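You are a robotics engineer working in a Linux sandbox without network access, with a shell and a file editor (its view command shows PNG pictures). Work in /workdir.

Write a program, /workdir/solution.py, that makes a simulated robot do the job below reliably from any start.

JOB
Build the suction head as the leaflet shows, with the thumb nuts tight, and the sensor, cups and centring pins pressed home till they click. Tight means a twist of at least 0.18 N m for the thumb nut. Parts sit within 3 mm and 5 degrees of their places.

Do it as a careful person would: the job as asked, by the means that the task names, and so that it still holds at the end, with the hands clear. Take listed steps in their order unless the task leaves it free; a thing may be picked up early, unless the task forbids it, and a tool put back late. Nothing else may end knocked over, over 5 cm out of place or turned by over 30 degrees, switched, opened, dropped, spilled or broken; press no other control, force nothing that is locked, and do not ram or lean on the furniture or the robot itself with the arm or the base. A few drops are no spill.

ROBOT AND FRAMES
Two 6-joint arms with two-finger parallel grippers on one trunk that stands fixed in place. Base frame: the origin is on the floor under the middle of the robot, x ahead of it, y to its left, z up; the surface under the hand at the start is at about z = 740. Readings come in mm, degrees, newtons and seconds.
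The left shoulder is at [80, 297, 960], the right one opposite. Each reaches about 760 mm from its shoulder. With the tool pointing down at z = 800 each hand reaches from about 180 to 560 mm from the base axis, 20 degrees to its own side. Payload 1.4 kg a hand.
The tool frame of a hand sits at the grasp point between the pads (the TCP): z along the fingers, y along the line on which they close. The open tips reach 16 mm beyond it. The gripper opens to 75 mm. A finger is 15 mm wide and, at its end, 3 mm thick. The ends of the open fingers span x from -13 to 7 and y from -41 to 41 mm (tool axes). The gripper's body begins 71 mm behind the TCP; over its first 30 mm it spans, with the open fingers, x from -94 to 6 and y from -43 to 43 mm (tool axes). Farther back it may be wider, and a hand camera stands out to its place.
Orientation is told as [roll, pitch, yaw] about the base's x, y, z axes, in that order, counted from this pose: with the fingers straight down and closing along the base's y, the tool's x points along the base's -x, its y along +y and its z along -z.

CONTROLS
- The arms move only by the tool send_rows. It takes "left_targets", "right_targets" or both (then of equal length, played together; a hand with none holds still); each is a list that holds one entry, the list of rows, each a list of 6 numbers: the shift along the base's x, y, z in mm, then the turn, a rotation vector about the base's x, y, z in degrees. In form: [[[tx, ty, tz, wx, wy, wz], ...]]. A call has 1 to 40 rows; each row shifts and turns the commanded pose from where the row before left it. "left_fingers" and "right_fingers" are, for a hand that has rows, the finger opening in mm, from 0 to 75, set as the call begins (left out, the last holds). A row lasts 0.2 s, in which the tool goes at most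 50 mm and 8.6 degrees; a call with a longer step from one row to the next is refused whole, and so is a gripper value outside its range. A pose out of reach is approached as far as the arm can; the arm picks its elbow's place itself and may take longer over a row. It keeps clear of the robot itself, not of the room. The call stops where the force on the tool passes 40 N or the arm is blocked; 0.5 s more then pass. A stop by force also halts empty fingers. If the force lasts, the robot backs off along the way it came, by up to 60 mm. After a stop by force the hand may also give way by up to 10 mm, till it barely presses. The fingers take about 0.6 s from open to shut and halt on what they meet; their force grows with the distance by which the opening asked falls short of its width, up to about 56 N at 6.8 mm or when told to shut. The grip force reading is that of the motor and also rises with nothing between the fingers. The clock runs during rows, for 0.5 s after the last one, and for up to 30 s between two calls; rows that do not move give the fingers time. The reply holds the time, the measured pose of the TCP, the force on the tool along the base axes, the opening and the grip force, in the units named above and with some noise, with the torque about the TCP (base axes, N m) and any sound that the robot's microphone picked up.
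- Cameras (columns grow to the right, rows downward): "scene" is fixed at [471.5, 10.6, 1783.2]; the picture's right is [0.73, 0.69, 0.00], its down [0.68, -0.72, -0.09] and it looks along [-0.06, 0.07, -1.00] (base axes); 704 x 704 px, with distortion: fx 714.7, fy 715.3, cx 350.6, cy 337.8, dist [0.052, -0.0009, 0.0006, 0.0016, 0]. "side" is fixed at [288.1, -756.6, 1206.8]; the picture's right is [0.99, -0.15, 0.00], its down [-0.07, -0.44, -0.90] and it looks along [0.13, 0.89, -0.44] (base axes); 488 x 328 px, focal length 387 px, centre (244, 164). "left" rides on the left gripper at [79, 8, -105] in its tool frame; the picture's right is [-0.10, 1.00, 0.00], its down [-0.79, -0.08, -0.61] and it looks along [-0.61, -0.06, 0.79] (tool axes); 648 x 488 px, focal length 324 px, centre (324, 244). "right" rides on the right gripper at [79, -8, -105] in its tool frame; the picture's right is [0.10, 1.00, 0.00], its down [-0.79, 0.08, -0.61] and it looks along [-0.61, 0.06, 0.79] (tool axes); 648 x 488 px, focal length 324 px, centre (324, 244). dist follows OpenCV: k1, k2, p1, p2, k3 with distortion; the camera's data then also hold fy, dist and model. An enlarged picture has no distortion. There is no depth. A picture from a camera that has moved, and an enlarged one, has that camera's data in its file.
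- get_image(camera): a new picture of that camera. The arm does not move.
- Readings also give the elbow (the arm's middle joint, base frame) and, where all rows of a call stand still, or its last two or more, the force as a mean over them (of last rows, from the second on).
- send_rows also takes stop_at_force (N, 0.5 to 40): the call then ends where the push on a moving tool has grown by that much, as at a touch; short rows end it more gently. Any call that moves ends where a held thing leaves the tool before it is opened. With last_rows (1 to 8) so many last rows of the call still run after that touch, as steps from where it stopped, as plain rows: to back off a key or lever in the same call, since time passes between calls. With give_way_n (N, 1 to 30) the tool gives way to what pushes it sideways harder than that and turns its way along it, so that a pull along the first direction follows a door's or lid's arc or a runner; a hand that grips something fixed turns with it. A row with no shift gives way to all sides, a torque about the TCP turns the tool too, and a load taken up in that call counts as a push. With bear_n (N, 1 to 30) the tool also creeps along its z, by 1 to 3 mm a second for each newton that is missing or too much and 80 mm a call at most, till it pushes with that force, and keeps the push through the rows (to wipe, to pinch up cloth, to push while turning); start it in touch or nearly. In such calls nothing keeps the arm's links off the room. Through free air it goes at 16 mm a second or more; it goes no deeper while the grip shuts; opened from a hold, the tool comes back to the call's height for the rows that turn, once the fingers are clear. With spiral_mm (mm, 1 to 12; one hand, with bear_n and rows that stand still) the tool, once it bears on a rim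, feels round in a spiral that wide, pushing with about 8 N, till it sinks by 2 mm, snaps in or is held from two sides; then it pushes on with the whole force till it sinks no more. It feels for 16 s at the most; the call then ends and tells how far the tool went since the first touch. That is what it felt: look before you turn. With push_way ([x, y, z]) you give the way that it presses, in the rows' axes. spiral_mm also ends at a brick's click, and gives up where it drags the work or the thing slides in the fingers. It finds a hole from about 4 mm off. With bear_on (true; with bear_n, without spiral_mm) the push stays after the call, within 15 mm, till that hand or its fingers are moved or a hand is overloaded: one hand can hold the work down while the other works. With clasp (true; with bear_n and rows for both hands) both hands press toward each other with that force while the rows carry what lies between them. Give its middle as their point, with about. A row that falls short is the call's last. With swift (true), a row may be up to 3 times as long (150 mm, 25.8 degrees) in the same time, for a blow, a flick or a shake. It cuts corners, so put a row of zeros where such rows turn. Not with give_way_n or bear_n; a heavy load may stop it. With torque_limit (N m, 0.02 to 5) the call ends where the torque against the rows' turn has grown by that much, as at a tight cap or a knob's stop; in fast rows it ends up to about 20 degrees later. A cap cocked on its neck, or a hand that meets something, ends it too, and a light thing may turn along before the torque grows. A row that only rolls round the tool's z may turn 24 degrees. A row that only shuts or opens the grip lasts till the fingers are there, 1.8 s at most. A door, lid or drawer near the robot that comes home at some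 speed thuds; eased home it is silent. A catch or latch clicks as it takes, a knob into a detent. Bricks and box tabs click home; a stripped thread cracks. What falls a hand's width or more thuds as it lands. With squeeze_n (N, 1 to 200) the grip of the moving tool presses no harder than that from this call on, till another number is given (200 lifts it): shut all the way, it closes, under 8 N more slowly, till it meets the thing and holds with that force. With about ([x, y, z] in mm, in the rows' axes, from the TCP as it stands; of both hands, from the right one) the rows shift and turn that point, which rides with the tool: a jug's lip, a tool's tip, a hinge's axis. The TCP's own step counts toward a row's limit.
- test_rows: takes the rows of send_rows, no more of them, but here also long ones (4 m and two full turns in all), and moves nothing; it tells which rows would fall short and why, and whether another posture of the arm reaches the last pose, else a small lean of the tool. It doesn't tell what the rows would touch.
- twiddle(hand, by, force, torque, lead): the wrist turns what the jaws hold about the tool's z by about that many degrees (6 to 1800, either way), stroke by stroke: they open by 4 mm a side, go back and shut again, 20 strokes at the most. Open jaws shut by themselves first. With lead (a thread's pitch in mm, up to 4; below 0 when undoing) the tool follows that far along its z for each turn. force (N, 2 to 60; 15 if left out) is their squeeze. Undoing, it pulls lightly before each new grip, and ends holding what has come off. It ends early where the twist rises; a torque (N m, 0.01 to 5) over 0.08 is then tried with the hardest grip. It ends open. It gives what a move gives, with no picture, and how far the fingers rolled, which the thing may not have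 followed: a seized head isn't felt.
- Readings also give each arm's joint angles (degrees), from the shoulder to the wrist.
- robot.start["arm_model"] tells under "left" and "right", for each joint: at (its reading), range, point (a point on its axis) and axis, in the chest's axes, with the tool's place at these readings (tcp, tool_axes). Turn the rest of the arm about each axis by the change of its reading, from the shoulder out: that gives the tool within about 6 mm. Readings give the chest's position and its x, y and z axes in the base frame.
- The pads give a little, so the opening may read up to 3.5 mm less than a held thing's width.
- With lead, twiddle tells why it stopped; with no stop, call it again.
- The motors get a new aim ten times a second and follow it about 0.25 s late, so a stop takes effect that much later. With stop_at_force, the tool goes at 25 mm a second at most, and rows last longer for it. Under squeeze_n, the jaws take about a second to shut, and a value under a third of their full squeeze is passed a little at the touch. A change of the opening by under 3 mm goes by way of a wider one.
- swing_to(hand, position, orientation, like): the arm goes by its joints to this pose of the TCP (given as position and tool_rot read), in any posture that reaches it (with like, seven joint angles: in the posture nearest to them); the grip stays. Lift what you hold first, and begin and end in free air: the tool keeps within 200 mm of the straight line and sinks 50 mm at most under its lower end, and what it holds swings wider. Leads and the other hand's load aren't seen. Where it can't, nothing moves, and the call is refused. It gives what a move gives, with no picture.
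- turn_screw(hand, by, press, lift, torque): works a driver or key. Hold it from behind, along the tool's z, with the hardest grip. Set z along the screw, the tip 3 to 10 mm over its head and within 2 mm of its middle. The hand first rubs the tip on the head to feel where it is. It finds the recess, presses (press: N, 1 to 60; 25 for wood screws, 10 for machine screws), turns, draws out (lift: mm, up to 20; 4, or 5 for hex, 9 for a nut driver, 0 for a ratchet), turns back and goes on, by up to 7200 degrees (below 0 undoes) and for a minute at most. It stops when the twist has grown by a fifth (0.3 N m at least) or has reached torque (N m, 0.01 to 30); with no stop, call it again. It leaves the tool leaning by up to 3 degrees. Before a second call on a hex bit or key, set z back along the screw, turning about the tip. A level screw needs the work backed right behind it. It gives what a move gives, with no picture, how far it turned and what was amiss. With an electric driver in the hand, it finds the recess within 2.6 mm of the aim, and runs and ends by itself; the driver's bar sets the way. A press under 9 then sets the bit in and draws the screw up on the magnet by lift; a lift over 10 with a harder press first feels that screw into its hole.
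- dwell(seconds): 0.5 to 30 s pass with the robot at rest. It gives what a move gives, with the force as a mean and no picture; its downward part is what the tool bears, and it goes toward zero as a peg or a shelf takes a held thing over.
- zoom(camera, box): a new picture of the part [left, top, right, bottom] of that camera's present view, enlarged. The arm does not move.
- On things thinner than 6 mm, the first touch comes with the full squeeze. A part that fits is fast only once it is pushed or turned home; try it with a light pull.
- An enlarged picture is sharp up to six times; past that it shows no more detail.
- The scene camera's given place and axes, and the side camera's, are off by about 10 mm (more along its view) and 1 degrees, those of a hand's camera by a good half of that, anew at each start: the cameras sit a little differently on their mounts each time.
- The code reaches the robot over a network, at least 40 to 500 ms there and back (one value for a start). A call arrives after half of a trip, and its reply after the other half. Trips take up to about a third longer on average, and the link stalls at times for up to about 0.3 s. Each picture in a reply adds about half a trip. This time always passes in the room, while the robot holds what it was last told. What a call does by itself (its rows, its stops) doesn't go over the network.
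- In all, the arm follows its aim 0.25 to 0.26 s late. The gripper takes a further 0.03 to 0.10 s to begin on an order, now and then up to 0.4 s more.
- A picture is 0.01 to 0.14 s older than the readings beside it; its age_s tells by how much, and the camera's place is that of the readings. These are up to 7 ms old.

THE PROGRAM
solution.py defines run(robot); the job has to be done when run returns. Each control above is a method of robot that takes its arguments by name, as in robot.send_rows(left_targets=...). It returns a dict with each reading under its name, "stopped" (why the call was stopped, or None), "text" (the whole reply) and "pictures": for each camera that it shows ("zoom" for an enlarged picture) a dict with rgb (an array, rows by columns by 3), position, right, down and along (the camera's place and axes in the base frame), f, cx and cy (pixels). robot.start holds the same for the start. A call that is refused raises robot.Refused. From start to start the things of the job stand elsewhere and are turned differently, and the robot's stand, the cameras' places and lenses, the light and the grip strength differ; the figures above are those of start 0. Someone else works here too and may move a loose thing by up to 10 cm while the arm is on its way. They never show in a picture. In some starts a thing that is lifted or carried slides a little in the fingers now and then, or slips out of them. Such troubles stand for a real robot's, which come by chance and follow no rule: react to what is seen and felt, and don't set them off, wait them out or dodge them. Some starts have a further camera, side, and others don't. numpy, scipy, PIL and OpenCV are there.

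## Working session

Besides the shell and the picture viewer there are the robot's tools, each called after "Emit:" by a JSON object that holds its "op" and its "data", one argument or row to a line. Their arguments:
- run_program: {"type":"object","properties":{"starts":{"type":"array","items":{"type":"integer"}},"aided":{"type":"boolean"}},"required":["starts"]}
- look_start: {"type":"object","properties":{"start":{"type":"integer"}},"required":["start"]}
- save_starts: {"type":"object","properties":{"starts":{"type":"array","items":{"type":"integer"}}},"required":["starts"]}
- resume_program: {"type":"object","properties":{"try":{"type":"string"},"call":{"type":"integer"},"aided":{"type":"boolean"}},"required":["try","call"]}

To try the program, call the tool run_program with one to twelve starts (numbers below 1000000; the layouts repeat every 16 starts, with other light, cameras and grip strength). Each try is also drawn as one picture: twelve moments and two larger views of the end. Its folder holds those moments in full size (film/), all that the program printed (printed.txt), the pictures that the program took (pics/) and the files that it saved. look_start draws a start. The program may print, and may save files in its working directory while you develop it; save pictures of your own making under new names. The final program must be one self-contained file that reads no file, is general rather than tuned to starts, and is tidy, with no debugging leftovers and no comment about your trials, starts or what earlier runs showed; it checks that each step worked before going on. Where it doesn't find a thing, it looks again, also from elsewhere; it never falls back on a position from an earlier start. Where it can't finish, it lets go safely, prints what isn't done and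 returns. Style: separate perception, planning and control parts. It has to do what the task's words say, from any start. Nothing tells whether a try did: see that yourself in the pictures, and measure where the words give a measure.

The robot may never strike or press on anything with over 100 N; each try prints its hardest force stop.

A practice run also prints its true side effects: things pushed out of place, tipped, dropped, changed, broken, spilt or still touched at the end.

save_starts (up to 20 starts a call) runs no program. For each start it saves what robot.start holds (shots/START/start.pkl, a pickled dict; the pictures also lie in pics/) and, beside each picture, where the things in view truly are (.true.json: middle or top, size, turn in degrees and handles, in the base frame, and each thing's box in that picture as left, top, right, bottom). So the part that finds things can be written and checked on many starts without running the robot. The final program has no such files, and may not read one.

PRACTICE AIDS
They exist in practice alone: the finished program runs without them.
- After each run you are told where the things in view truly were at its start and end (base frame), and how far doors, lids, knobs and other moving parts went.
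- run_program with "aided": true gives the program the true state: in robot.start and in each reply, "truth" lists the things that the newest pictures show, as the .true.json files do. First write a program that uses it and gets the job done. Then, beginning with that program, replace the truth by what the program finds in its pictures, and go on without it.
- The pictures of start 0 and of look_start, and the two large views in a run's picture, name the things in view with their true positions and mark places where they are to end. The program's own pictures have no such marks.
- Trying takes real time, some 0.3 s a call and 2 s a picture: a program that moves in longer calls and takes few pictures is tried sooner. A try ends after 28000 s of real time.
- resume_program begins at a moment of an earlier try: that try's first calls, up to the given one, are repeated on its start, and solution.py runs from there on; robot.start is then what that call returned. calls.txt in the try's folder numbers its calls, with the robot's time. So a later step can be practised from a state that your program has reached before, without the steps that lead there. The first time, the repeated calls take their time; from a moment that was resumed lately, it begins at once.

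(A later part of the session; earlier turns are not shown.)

```bash
cd /workdir && cat src/p_job.py
```

```text
# ======================================================================================
# The job
# ======================================================================================

class Job:
    """Fills the seats one after the other, and takes stock anew after any trouble."""

    LOOK_HEIGHT, PATIENCE = 55.0, 30

    def __init__(self, robot):
        self.robot, self.world = robot, World(Body(robot))
        self.planner, self.survey = Planner(self.world), Survey(self.world)
        self.arms = {hand: Arm(self.planner, hand) for hand in HANDS}
        self.mishaps = (Trouble, robot.Refused, ArithmeticError, ValueError)
        self.calibrated, self.frame_stale, self.things_stale = set(), True, True
        self.route, self.legs_in_hand = None, 0

    def holder(self):
        """The arm that holds a part, if any."""
        return next((arm for arm in self.arms.values() if self.world.load(arm.hand)), None)

    # ---- Getting ready ----

    def park(self, arm):
        """Takes an arm out of the way; a loaded one stays over the table."""
        q = ASIDE if self.world.load(arm.hand) else PARKED
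        if np.abs(arm.q - q).max() > 4:
            if self.world.ground is None:
                arm.follow(np.linspace(arm.q, q, 40)[1:])
            else:
                arm.travel(q)

    def use(self, hand):
        """Gives an arm, with the other one out of its way."""
        self.park(self.arms[other_hand(hand)])
        return self.arms[hand]

    def take_stock(self):
        """Surveys the table with the arms out of the way. A loaded arm hides too much for more than the frame."""
        for arm in self.arms.values():
            self.park(arm)
        view = self.survey.overview()
        if not self.survey.find_frame(view):
            raise Astray("the frame does not show")
        self.frame_stale = False
        if not self.holder():
            self.survey.find_loose_things(view)
            self.things_stale = False
        survey_overlay(self, view)  # DEV

    def calibrate(self, arm):
        """Looks at the frame from three sides."""
        seen = 0
        for askew, height in ((0, 190), (-55, 175), (55, 175), (25, 230), (-25, 230)):
            tool = self.planner.viewpoint(arm.hand, self.world.pose(self.world.frame)[:3, 3], height,
                                          askew * arm.links.mirror)
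            if tool is not None and seen < 3:
                arm.travel(arm.joints(tool), WIDE_OPEN)
                arm.eye.look()
                if not seen:
                    arm.eye.learn_mount()
                seen += arm.eye.learn_from_frame()
                overlay(arm.eye, [self.world.frame], 'cal')  # DEV
        if seen < 2:
            raise Astray("the %s camera does not find the frame" % arm.hand)
        self.calibrated.add(arm.hand)

    def get_ready(self):
        if self.frame_stale or self.things_stale and not self.holder():
            self.take_stock()
        for hand in HANDS:
            if hand not in self.calibrated:
                self.calibrate(self.use(hand))

    def search(self, kinds):
        """Looks over the table with the hand cameras till one more part of these kinds turns up."""
        known = len(self.world.things)
        for hand, (x, y) in itertools.product(HANDS, ((280, 380), (480, 340), (480, 90), (280, 110))):
            arm = self.use(hand)
            tool = self.planner.viewpoint(hand, np.array([x, -arm.links.mirror * y, TABLE]), 170)
            if tool is not None:
                arm.travel(arm.joints(tool), WIDE_OPEN)
                self.survey.find_from_hand(arm.eye, kinds)
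                if len(self.world.things) > known:
                    return

    # ---- Picking up and putting down ----

    def fetch(self, seats):
        """Takes up a part for one of these seats."""
        kinds = [seat.kind for seat in seats]
        self.route, leg = next_route(self.planner, seats)
        if self.route is None and any(len(self.world.loose(kind)) < kinds.count(kind) for kind in kinds):
            self.search(set(kinds))
            self.route, leg = next_route(self.planner, seats)
        if self.route is None:
            raise Astray("no %s can be taken" % kinds[0].name)
        print('ROUTE', self.route.part.kind.name, self.route.part.local[:3, 3], self.route.seat.local[:3, 3], leg.hand, round(leg.cost, 1), self.world.body.readings['time_s'])  # DEV
        self.take(leg)

    def take(self, leg):
        """Looks at a loose part from near by, picks it up and lifts it."""
        part, seat = self.route.part, self.route.seat
        for _ in range(4):
            arm, planned = self.use(leg.hand), leg
            arm.travel(self.planner.above(arm.hand, arm.joints(leg.tool), self.LOOK_HEIGHT), leg.opening)
            arm.eye.look(apply(part.local, part.kind.shape.middle), part.kind.shape.radius + 16)
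            found = arm.eye.find(part)
            overlay(arm.eye, [part], 'find')  # DEV
            if not found:
                self.planner.avoid(arm.hand, leg.tool)
                self.world.missed(part)
                raise Astray("the %s is not where it was" % part.kind.name)
            leg = Route(self.planner, part, seat).first_leg((leg.hand, leg.tool))
            if not leg.hand:
                raise Trouble("there is no way to take the %s" % part.kind.name)
            change = step_between(planned.tool, leg.tool)
            print('  take', leg.hand, round(leg.cost, 1), change, 'slant', leg.slant, 'open', leg.opening)  # DEV
            if leg.hand == planned.hand and np.linalg.norm(change[3:]) < 35 and np.linalg.norm(change[:3]) < 30:
                break
        else:
            raise Astray("the %s does not show clearly" % part.kind.name)
        if np.linalg.norm(change) > 8:
            arm.move(self.planner.above(arm.hand, arm.joints(leg.tool), self.LOOK_HEIGHT), 30, opening=leg.opening)
        self.close_on(arm, part, leg)
        self.legs_in_hand = 0
        arm.rise(30, 12 if part.kind in HOLDERS else 20)

    def close_on(self, arm, part, leg):
        """Brings the open fingers round a part and shuts them."""
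        arm.move(arm.joints(leg.tool), 15, opening=leg.opening)
        if abs(arm.tool[2, 3] - leg.tool[2, 3]) > 2:
            arm.dip(9 * Z, arm.tool[2, 3] - leg.tool[2, 3])
        arm.trim(9 * Z[None], apply(leg.tool, [9 * Z]), leg.tool[:3, 2], 2.2, 1)
        reached = inverse(arm.tool)
        width = arm.grip()
        print('  grip', width, step_between(leg.tool, inverse(reached)), step_between(inverse(reached), arm.tool))  # DEV
        if not leg.width - 4 < width < leg.width + 3:
            self.planner.avoid(arm.hand, leg.tool)
            arm.release(max(leg.opening, width + 6))
            if width < 3:
                self.world.missed(part)
            raise Astray("the fingers did not get the %s" % part.kind.name)
        meant = reached @ leg.tool @ slanted(-leg.slant)
        between = apply(meant, 9 * Z)
        squared = np.r_[-between[1] * Y, turn_vector(turn_between(meant[:3, 1], Y))]
        part.local, part.carrier = nudged(reached @ self.world.pose(part), squared, between), arm.hand
        part.doubt = spread_of([1.0, 0.4, 1.0], [1, 3, 1]) * (1 + abs(leg.slant) / 6)
        arm.held_width = width

    def set_down(self, arm, leg):
        part = self.world.load(arm.hand)
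        arm.travel(self.planner.above(arm.hand, arm.joints(leg.tool), 25))
        arm.move(arm.joints(shifted(leg.tool, -2.5 * Z)), 8, free=False)
        arm.set_aim(arm.q)
        self.world.hand_over(part, "table")
        arm.release(leg.opening)
        arm.rise(40)

    def lay_down(self, arm):
        """Gets rid of a part that the hand can't go on with."""
        leg = lay_down_leg(self.planner, arm.hand, arm.held_width + 1.5)
        if not leg.action:
            raise Trouble("there is no room to put the part down")
        self.things_stale = True
        self.set_down(arm, leg)

    def hand_over(self, giver, leg):
        """Holds the part out, and takes it with the other hand."""
        part, then = self.route.part, leg.then
        taker, take = self.arms[then.hand], inverse(part.local) @ then.tool
        giver.travel(giver.joints(leg.tool))
        taker.travel(taker.joints(self.world.pose(part) @ take @ pose(-70 * Z)), then.opening)
        away = taker.q
        try:
            for back in (70, 35):
                taker.move(taker.joints(self.world.pose(part) @ take @ pose(-back * Z)))
                taker.eye.look(apply(self.world.pose(part), part.kind.shape.middle), part.kind.shape.radius + 20)
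                seen = taker.eye.sight(part, spread_of(back / 15, 2))
                overlay(taker.eye, [part], 'hand')  # DEV
                if not seen:
                    raise Trouble("the %s does not show in the other hand" % part.kind.name)
            then.tool = self.world.pose(part) @ take
            self.close_on(taker, part, then)
        except Trouble:
            self.planner.avoid(giver.hand, leg.tool)
            taker.move(away)
            raise
        giver.release(leg.opening)
        giver.move(giver.joints(giver.tool @ pose(-50 * Z)))
        self.park(giver)

    def carry_on(self, arm):
        """Does the next leg for the part in hand."""
        self.legs_in_hand += 1
        leg = Route(self.planner, self.route.part, self.route.seat).next_leg(arm.hand, arm.held_width + 1.5)
        print(' LEG', leg.action, round(leg.cost, 1), self.world.body.readings['time_s'])  # DEV
        if not leg.action or self.legs_in_hand > 5:
            self.lay_down(arm)
        else:
            {"seat": self.seat, "set down": self.set_down, "hand over": self.hand_over}[leg.action](arm, leg)

    # ---- Seating ----

    def seat(self, arm, leg):
        """Sets the held part on its seat, unless it has slid too far in the fingers."""
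        part, seat = self.route.part, self.route.seat
        fitting = (Threading if part.kind is NUT else Fitting)(arm, seat, part)
        if fitting.approach(leg.tool):
            seat.fast, seat.pushes = False, 0
            self.mount(fitting, leg.opening, [fitting.enter, fitting.push_home])

    def mount(self, fitting, opening, steps):
        """Does these steps, lets go and looks. A part that may be on its mate is let go even after trouble."""
        arm = fitting.arm
        arm.sounds = ""
        try:
            for step in steps:
                step()
        except self.mishaps:
            say('  trouble at the seat', repr(sys.exc_info()[1])[:90])  # DEV
            if not fitting.engaged():
                raise
        fitting.let_go(opening)
        heard = len(arm.sounds)
        arm.rise(35)
        fitting.seat.fast &= "pop" not in arm.sounds[heard:]
        self.check(arm, fitting.seat)

    def check(self, arm, seat):
        """Sees whether the part on a seat is home. If it isn't there at all, the seat is free again."""
        part, height = seat.part, inspect(arm, seat)
        for askew in (45, -45):
            top = apply(self.world.pose(seat.base) @ seat.local, seat.kind.height * Z)
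            tool = self.planner.viewpoint(arm.hand, top, 70, askew) if height is None else None
            if tool is not None:
                arm.travel(arm.joints(tool), WIDE_OPEN)
                height = inspect(arm, seat)
        if height is None:
            self.world.things.remove(part)
            seat.part = None
            raise Astray("the %s is not on its seat" % part.kind.name)
        held = seat.fast or not seat.snap and seat.kind is not NUT
        seat.done = held and height < (3.5 if seat.fast else 1.8 if seat.pushes < 2 else 2.6)
        print('SEAT', part.kind.name, round(height, 1), seat.done, arm.sounds, round(arm.body.readings['time_s']))  # DEV

    def push_again(self, seat):
        """Takes hold of a part that may not be home yet, and pushes it there."""
        part, leg = seat.part, regrip_leg(self.planner, seat.part)
        if not leg.hand:
            raise Astray("the %s can't be reached on its seat" % part.kind.name)
        arm = self.use(leg.hand)
        arm.travel(self.planner.above(arm.hand, arm.joints(leg.tool), 35), leg.opening)
        self.check(arm, seat)
        if not seat.done:
            self.route, self.legs_in_hand = Route(self.planner, part, seat), 0
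            self.close_on(arm, part, regrip_leg(self.planner, part, (leg.hand, leg.tool), [leg.hand]))
            seat.part, fitting = None, Fitting(arm, seat, part)
            self.mount(fitting, leg.opening, [fitting.on_mate, fitting.push_home])

    def screw_down(self, seat):
        """Runs down and tightens the nut on a seat, with the hand that can turn it best."""
        drop = max(seat.part.local[2, 3] - seat.local[2, 3], 0)
        plans = {hand: self.planner.stroke(hand, seat.part, drop) for hand in HANDS}
        hand = min(HANDS, key=lambda each: plans[each][0])
        cost, first, degrees = plans[hand]
        print('SCREW', hand, round(cost, 2), degrees, round(angle(first[:3, 2], -Z)))  # DEV
        if not np.isfinite(cost):
            raise Astray("the thumb nut can't be reached on its stud")
        arm = self.use(hand)
        screwing = Screwing(arm, seat, first, degrees)
        arm.travel(self.planner.above(hand, arm.joints(first), 30), Screwing.OPENING)
        self.check(arm, seat)
        if not seat.done:
            screwing.run()
            seat.fast = True
            arm.rise(30)
            self.check(arm, seat)

    # ---- The whole ----

    def advance(self, seats):
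        """Does the next thing toward filling these seats."""
        self.get_ready()
        begun = next((seat for seat in seats if seat.part), None)
        if self.holder():
            self.carry_on(self.use(self.holder().hand))
        elif begun:
            (self.screw_down if begun.kind is NUT else self.push_again)(begun)
        else:
            self.fetch(seats)

    def recover(self, trouble):
        """Frees the hands after trouble, and notes what has to be looked at anew."""
        if isinstance(trouble, (Astray, Blocked, Lost)):
            self.frame_stale = self.things_stale = True
        for arm in self.arms.values():
            load = self.world.load(arm.hand)
            if load and not arm.held_width:
                self.world.things.remove(load)
            if arm.shut and not arm.held_width:
                arm.relax()
                arm.release(arm.opening + 14)
            if isinstance(trouble, Blocked) and np.abs(arm.q - PARKED).max() > 4:
                arm.rise(30)

    def fill(self, seats):
        """Fills the seats of one step of the leaflet. Tells whether that worked."""
        fruitless, trouble = 0, None
        while fruitless < self.PATIENCE and not all(seat.done for seat in seats):
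            left = [seat for seat in seats if not seat.done]
            try:
                if trouble:
                    self.recover(trouble)
                checkpoint(self)  # DEV
                self.advance(left)
                trouble = None
            except self.mishaps as mishap:
                report(self, mishap)  # DEV
                trouble = mishap
            fruitless = 0 if any(seat.done for seat in left) else fruitless + 1
        if trouble:
            print("Giving up:", trouble)
        return fruitless < self.PATIENCE

    def withdraw(self):
        """Puts down what is still held, and takes both hands clear."""
        for _ in range(3):
            try:
                self.recover(None)
                if self.holder():
                    self.lay_down(self.use(self.holder().hand))
                for arm in self.arms.values():
                    self.park(arm)
                return
            except self.mishaps as mishap:
                print("While withdrawing:", mishap)

    def run(self):
        self.fill_steps(leaflet_steps(self.world.frame))

    def fill_steps(self, steps):
        for arm in self.arms.values():
            arm.relax()
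        for seats in steps:
            self.seats += seats  # DEV
            if not self.fill(seats):
                open_seats = ", ".join(seat.kind.name for seat in seats if not seat.done)
                print("Not done: %s, and all later steps of the leaflet." % open_seats)
                break
        else:
            print("The suction head is built.")
        self.withdraw()


def run(robot):
    Job(robot).run()
```

```bash
cd /workdir && cat src/a_head.py src/c_shapes.py src/g_world.py
```

```text
"""Builds the suction head of the leaflet with two arms.

The parts of this file, in order: geometry, the shapes of the things, perception, the model of
the arms, planning, control, and the job itself. Lengths are in mm and angles in degrees.
Poses are 4 x 4 matrices.
"""
import functools
import itertools
import math

import cv2
import numpy as np
from scipy.optimize import linear_sum_assignment
from scipy.spatial import ConvexHull
from scipy.spatial.transform import Rotation

# ======================================================================================
# The shapes of the things. Each has its origin in the middle of its underside.
# ======================================================================================

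SIDES = (-1, 1)
TABLE = 740.0
PLATE_TOP, SOCKET_TOP, DOWEL_TOP, STUD_TOP, TRAY_TOP = 14.0, 34.0, 26.0, 90.0, 12.0
STUDS = [(100.0 * i, 55.0 * j) for i in SIDES for j in SIDES]
BUSHINGS = [(102.5 * i, 0.0) for i in SIDES]
COLLAR, BLOCK_PLACE = (38.0, 0.0), (-28.0, 0.0)
BARBS, BAR_TOP, BARB_FOOT, BARB_TOP = (-55.0, 0.0, 55.0), 15.7, 23.7, 32.8
SENSOR_HOLDER, PIN_HOLDERS = (95.0, -35.0), [(0.0, 30.0 * i) for i in SIDES]


def post(place, radius, low, high, chamfer=0.6):
    return Lathe([(radius, low), (radius, high, chamfer)], (*place, 0))


def tube(place, radius, bore, low, high, chamfer=0.5):
    return Lathe([(radius, low), (radius, high, chamfer)], (*place, 0), rings=[(bore, high)])


def hole(place, radius, z):
    return Lathe([(radius, z - 0.01, 0), (radius, z)], (*place, 0))


def hexagon(place, radius, low, high):
    return Solid([(place[0] + radius * math.sin(a), place[1] + radius * math.cos(a), z)
                  for a in np.arange(6) * math.pi / 3 for z in (low, high)])


class Kind:
    """A sort of thing.

    period is the least turn about z after which it looks the same, 0 if it is round. A reversible
    one also looks the same upside down. tilts are the turns from upright in which it may rest;
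    a round one may also lie in any other way. deck is the corner of a flat top on which other things may lie. tints are the
    colours that it shows: ranges of log(red / green), log(blue / green) and brightness, in even
    light. cap is the colour of its top end, if only that end has it, and bore the radius of a
    deep hole through it. Its weight is in N.
    """

    def __init__(self, name, count, *pieces, tints, period=0, reversible=False, tilts=(), deck=None, cap=None,
                 bore=0.0, weight=0.0):
        self.name, self.count, self.shape, self.tints = name, count, Shape(*pieces), tints
        self.period, self.reversible, self.deck = period, reversible, deck
        self.cap, self.bore, self.weight = cap, bore, weight
        self.tilts = [turn(tilt) for tilt in (0 * Z, *tilts)]
        self.height = self.shape.corners[:, 2].max()

    def turns(self, step):
        """The rotations after which it looks the same; for a round one, so many degrees apart."""
        spins = [pose(R=turn(yaw * Z)) for yaw in np.arange(0, 360, self.period or step)]
        flips = [np.eye(4), pose(self.height * Z, turn(180 * X))][:1 + self.reversible]
        return np.array([flip @ spin for flip in flips for spin in spins])


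GREEN = ((-0.25, -0.085), (-0.22, -0.06), (45, 190))
PALE = ((-0.08, 0.12), (-0.2, 0.08), (105, 400))
DARK = ((-0.16, 0.1), (-0.2, 0.1), (0, 115))
RED = ((0.45, 2), (-0.5, 0.2), (30, 300))
ORANGE = ((0.3, 1.2), (-2.5, -0.5), (40, 300))
BRASS = ((-0.03, 0.3), (-0.9, -0.2), (25, 300))
GLARE = ((-0.1, 0.2), (-0.5, 0.05), (190, 400))
BLUE = ((-1.2, -0.2), (0.32, 1), (35, 250))
NAVY = ((-0.6, -0.05), (0.07, 0.5), (0, 130))

FRAME = Kind("frame", 1,
             *[box((-119.9, 119.9), (40 * s, 69.8 * s), (6.4, PLATE_TOP)) for s in SIDES],
             *[box(xs, (-40, 40), (6.4, PLATE_TOP)) for xs in ((-119.9, -85), (-66, 60), (85, 119.9))],
             *[Lathe([(3.95, PLATE_TOP), (3.95, 75.2), (3.95, 87.9, 0), (3.0, 89.8)], (*place, 0))
               for place in STUDS],
             *[tube(place, 9.9, 5.2, PLATE_TOP, 33.8, 0.3) for place in BUSHINGS],
             tube(COLLAR, 10.85, 6.3, PLATE_TOP, SOCKET_TOP, 0.3),
             *[post((BLOCK_PLACE[0] + 19 * s, 0), 2.85, PLATE_TOP, DOWEL_TOP, 1.0) for s in SIDES],
             tints=[PALE], period=360, deck=(120, 70, PLATE_TOP))
SENSOR_TRAY = Kind("sensor tray", 1, box((-145, 145), (-65, 65), (0, TRAY_TOP)),
                   *[post((x, 30 * s), 2.8, TRAY_TOP, 21) for x in (-110, -55, 0) for s in SIDES],
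                   tube(SENSOR_HOLDER, 10.7, 6.4, TRAY_TOP, 31.7),
                   tints=[DARK], period=360, deck=(145, 65, TRAY_TOP))
PIN_TRAY = Kind("pin tray", 1, box((-145, 145), (-65, 65), (0, TRAY_TOP)),
                *[post((x, 30 * s), 4.0, TRAY_TOP, 26.4) for x in (55, 110) for s in SIDES],
                *[tube(place, 9.6, 5.4, TRAY_TOP, 31.5) for place in PIN_HOLDERS],
                tints=[DARK], period=360, deck=(145, 65, TRAY_TOP))
SENSOR = Kind("sensor", 1, Lathe([(5.95, 0, 0.7), (5.95, 68), (5.95, 82, 0.7)]),
              tints=[DARK, ORANGE], cap=ORANGE, weight=0.5)
BLOCK = Kind("vacuum block", 1, box((-27.9, 27.9), (-17.9, 17.9), (0.2, 29.8)),
             *[hole((19 * s, 0), 3.45, 29.8) for s in SIDES],
             *[tube((0, 9 * s), 5.05, 1.8, 37.8, 41) for s in SIDES],
             *[Lathe([(5.5, 30), (5.5, 37)], (0, 9 * s, 0), drawn=False) for s in SIDES],
             tints=[NAVY], period=180, weight=1.5,
             tilts=[s * tilt for s in SIDES for tilt in (18 * X, 18 * Y, 90 * X, 90 * Y, 160 * Y)])
SLEEVE = Kind("spacer sleeve", 4,
              Lathe([(8.96, 0, 0.4), (8.96, 44.7, 0.4)], rings=[(4.6, 0), (4.6, 44.7)]),
              tints=[DARK], reversible=True, bore=4.6, weight=0.3)
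RAIL = Kind("cup rail", 2, box((-115, 115), (-13.8, 13.8), (0, BAR_TOP)),
            *[hole((100 * s, 0), 4.85, BAR_TOP) for s in SIDES],
            *[hexagon((x, 0), 7.5, BAR_TOP, BARB_FOOT) for x in BARBS],
            *[post((x, 0), 2.65, BARB_FOOT, BARB_TOP, 0.7) for x in BARBS],
            tints=[RED], period=180, tilts=[90 * X, -90 * X], weight=2.8)
NUT = Kind("thumb nut", 4, Lathe([(8.87, 0), (8.87, 4.7), (12.68, 4.7, 0.2), (12.68, 16.8, 0.2)],
                                 rings=[(4.3, 0), (4.3, 16.8)]),
           tints=[BRASS, GLARE], tilts=[180 * X], weight=0.5)
CUP = Kind("suction cup", 6,
           Lathe([(7.0, 0), (7.0, 9.4, 0), (11.46, 13.55), (11.56, 15.15), (7.3, 17.3, 0), (11.5, 21.1),
                  (11.56, 22.15), (7.3, 24.3, 0), (12.5, 28.05), (11.84, 28.7)], rings=[(2.6, 0)]),
           tints=[BLUE], tilts=[180 * X])
PIN = Kind("centring pin", 2,
           Lathe([(4.97, 0, 1.1), (4.97, 20.3), (7.54, 20.3), (7.54, 96.2, 0), (2, 112.7)]),
           tints=[PALE], weight=0.4)
HOLDERS = {SENSOR: (SENSOR_TRAY, [SENSOR_HOLDER]), PIN: (PIN_TRAY, PIN_HOLDERS)}

# The robot's own body from above: ((middle, half length) in x and in y, top).
PLATFORM = [(((20, 145), (0, 435)), 865), *[(((60, 55), (300 * s, 55)), 1020) for s in SIDES],
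            (((-60, 40), (0, 40)), 1500)]

# The gripper, in the tool frame.
FINGERTIP, WIDE_OPEN = 16.0, 75.0


def finger_shape(side):
    """One finger, with its pad on the plane y = 0. It is a plate that widens toward the palm."""
    stations = ((FINGERTIP, -6.1, 0, 2.85), (-10.7, -28.8, 0.7, 7.6), (-46.5, -63.5, 3.9, 22.5))
    tip, knee, root = np.array([[(x, side * y, z) for x in (6.3, back) for y in (inner, outer)]
                                for z, back, inner, outer in stations])
    return Shape(Solid(np.r_[tip, knee], lines=[(tip[1], knee[1]), (tip[2], knee[2]),
                                                (tip[0], tip[1]), (tip[0], tip[2])]),
                 Solid(np.r_[knee, root], lines=[(knee[1], root[1]),
                                                 (knee[2], (knee[2] + root[2]) / 2)]),
                 Solid([(x, side * y, z) for y in (4, 24)
                        for x, z in ((7, -46.5), (-64, -46.5), (-95, -54), (-95, -70), (7, -70))],
                       drawn=False))


FINGERS = [finger_shape(side) for side in SIDES]
PALM = Shape(box((-95, 7), (-43, 43), (-102, -64)), Lathe([(32, -165), (32, -100)], (-44, 0, 0)))
WRIST = Shape(box((-85, 30), (-45, 45), (-265, -150)))
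CAMERA = Shape(box((65, 103), (-26, 26), (-133, -91)), box((0, 80), (-14, 14), (-135, -108)))


def fingers_at(opening):
    return Shape(*[Placed(finger, pose(Y * side * (opening / 2 - 0.1))) for finger, side in zip(FINGERS, SIDES)])

# ======================================================================================
# What is known of the workplace
# ======================================================================================

class Thing:
    """A thing with its pose on the table, on the frame or in a hand.

    doubt is the covariance of a step about its middle, in the axes of what carries it.
    """

    def __init__(self, kind, local, doubt, carrier="table"):
        self.kind, self.local, self.doubt, self.carrier = kind, local, doubt, carrier


def resting(kind, R, camera, ray, floor):
    """The pose in which a thing, so turned, lies on the floor with its middle on a camera's ray."""
    way, corners = camera[:3, :3] @ ray, (kind.shape.corners - kind.shape.middle) @ R.T
    height = TABLE + kind.shape.middle[2]
    for _ in range(0 if kind.deck else 2):
        middle = camera[:3, 3] + way * (height - camera[2, 3]) / way[2]
        height = (floor(corners + middle) - corners[:, 2]).max()
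    return pose(camera[:3, 3] + way * (height - camera[2, 3]) / way[2] - R @ kind.shape.middle, R)


def settled(R):
    """A rotation, set upright, level or upside down if it nearly is."""
    axis = R[:3, 2]
    nearest = max((Z, -Z, unit(axis * (1, 1, 0))), key=lambda way: way @ axis)
    return (turn_between(axis, nearest) if angle(axis, nearest) < 12 else np.eye(3)) @ R[:3, :3]


def disc(radius):
    return cv2.getStructuringElement(cv2.MORPH_ELLIPSE, (2 * int(radius) + 1,) * 2)


class Terrain:
    """A map of how high everything stands, in cells of 2 mm."""

    CELL, CORNER, SIZE = 2.0, np.array([-140.0, -760.0]), np.array([540, 760])
    MARGINS = (0, 2, 6, 12, 20)

    def __init__(self, world, but=()):
        self.heights = world.ground.copy()
        shapes = [(thing.kind.shape, world.pose(thing)) for thing in world.things
                  if thing.carrier not in HANDS and thing not in but]
        points = np.vstack([apply(T, shape.skin(2.0)) for shape, T in shapes])
        np.maximum.at(self.heights.ravel(), self.cells(points), np.float32(points[:, 2]))
        grown, self.grown = self.heights, []
        for more in np.diff((0, *self.MARGINS)):
            grown = cv2.dilate(grown, disc(more / self.CELL))
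            self.grown.append(grown.ravel())

    @classmethod
    def places(cls):
        cells = np.indices(cls.SIZE).transpose(1, 2, 0) * cls.CELL + cls.CORNER
        return np.dstack([cells, np.full(cls.SIZE, TABLE)])

    @classmethod
    def cells(cls, points):
        rows, columns = (((points[..., k] - np.float32(cls.CORNER[k])) / cls.CELL + 0.5)
                         .astype(np.int32).clip(0, cls.SIZE[k] - 1) for k in (0, 1))
        return rows * np.int32(cls.SIZE[1]) + columns

    def gaps(self, tools, points):
        """For each margin and pose, how far the lowest of these points of a tool is above the map."""
        placed = (np.float32(tools[:, :3]).reshape(-1, 4) @ np.float32(np.c_[points, np.ones(len(points))]).T)
        placed = placed.reshape(len(tools), 3, -1).transpose(0, 2, 1)
        cells = self.cells(placed)
        return np.array([(placed[..., 2] - grown[cells]).min(1) for grown in self.grown])


class Body:
    """The link to the robot, with its newest readings."""

    def __init__(self, robot):
        self.robot, self.readings = robot, dict(robot.start)

    def call(self, control, **arguments):
        reply = getattr(self.robot, control)(**arguments)
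        self.readings.update((key, value) for key, value in reply.items() if key != "pictures")
        return reply

    def joints(self, hand):
        """The joint angles, from the tool's pose, which is read more finely than they are."""
        R = Rotation.from_euler("xyz", self.readings[hand + "_tool_rot"], degrees=True).as_matrix()
        fine = Linkage(hand).joints(pose(self.readings[hand + "_position"], R @ TOOL_DOWN))
        coarse = np.delete(np.array(self.readings[hand + "_joint angles"], float), 2)
        return fine if np.abs(fine - coarse).max() < 1.5 else coarse

    def opening(self, hand):
        return float(self.readings[hand + "_opening"])


class World:
    """The things, and where they and the hands are."""

    def __init__(self, body):
        self.body, self.calibration = body, Calibration()
        self.frame = Thing(FRAME, np.eye(4), np.zeros((6, 6)), "frame")
        self.things = [self.frame]
        self.table_top = self.ground = None
        self.absences = []

    def carrier_pose(self, carrier):
        if carrier in HANDS:
            return self.calibration.tool(carrier, self.body.joints(carrier))
        return self.calibration.frame() if carrier == "frame" else np.eye(4)

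    def pose(self, thing):
        return self.carrier_pose(thing.carrier) @ thing.local

    def hand_over(self, thing, carrier, T=None):
        """Notes that something else now carries a thing, where it is or at the pose T."""
        T = self.pose(thing) if T is None else T
        change = inverse(self.carrier_pose(carrier)) @ self.carrier_pose(thing.carrier)
        thing.local, thing.doubt = inverse(self.carrier_pose(carrier)) @ T, turned(thing.doubt, change)
        thing.carrier = carrier

    def touches(self, thing, point, height):
        """Notes that a point of a thing has met something at a known height."""
        carrier, middle, at = self.carrier_pose(thing.carrier), *apply(thing.local, [thing.kind.shape.middle, point])
        slope = carrier[2, :3] @ lever(at - middle)[:3]
        gain = thing.doubt @ slope / (slope @ thing.doubt @ slope + 0.3 ** 2)
        thing.local = nudged(thing.local, gain * (height - apply(carrier, at)[2]), middle)
        thing.doubt = thing.doubt - np.outer(gain, slope @ thing.doubt)

    def missed(self, thing):
        """Notes that a closer look did not find a thing where it was believed to be."""
        self.absences.append((thing.kind, apply(self.pose(thing), thing.kind.shape.middle)))

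    def distrust(self, kind, T):
        """How much those looks speak against a thing of this kind at T."""
        middle = apply(T, kind.shape.middle)
        return sum(0.25 for other, place in self.absences if other is kind and np.linalg.norm(place - middle) < 14)

    def loose(self, kind):
        return [thing for thing in self.things if thing.kind is kind and thing.carrier == "table"]

    def load(self, hand):
        return next((thing for thing in self.things if thing.carrier == hand), None)

    def floor(self, points, inset=2.5):
        """The height of the table under each point, or of a deck if the point is so far inside its rim."""
        heights = np.full(len(points), TABLE)
        for thing in self.things:
            if thing.kind.deck:
                local = np.abs(apply(inverse(self.pose(thing)), points))
                heights[(local[:, :2] + inset < thing.kind.deck[:2]).all(1)] = TABLE + thing.kind.deck[2]
        return heights

    def likelihood(self, kind, T):
        """A bonus for a usual way to lie, and a penalty for leaning with nothing to lean on."""
        tilt = angle(T[:3, 2], Z * (np.sign(T[2, 2]) if kind.reversible else 1))
        if abs(wrap(tilt, 90)) < 10:
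            return 0.06 if tilt < 45 else 0.0
        around = apply(T, kind.shape.middle) + (kind.shape.radius + 6) * turns_about(2, np.arange(0, 360, 30)) @ X
        return -0.04 if np.ptp(self.floor(around)) else -0.2

    def clashes(self, kind, T, but=()):
        """Whether a thing of this kind at T would be where another one is."""
        middle = kind.shape.middle
        core = apply(T, np.vstack([middle, middle + 0.5 * (kind.shape.skin(kind.shape.radius / 5) - middle)]))
        tray, _ = HOLDERS.get(kind, (None, ()))
        for other in (thing for thing in self.things if thing not in but and thing.kind is not tray):
            local = apply(inverse(self.pose(other)), core)
            if np.linalg.norm(local[0] - other.kind.shape.middle) < kind.shape.radius + other.kind.shape.radius:
                inside = other.kind.shape.distance(local) < 0.5
                if other.kind.deck and not kind.deck:
                    inside &= local[:, 2] > other.kind.deck[2] + 2
                if inside.mean() > 0.06:
                    return True
        return False

    def assembly(self, but=()):
        """The shape of the frame with all that is on it."""
        return Shape(*[Placed(thing.kind.shape, thing.local) for thing in self.things
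                       if thing.carrier == "frame" and thing not in but])

    def screens(self, camera, but=()):
        """All that may hide something from a camera, placed in the camera's frame."""
        carriers = {name: inverse(camera) @ self.carrier_pose(name) for name in (*HANDS, "frame", "table")}
        found = [Placed(t.kind.shape, carriers[t.carrier] @ t.local) for t in self.things if t not in but]
        return found + [Placed(shape, carriers[hand]) for hand in HANDS
                        for shape in (fingers_at(self.body.opening(hand)), PALM)]
```

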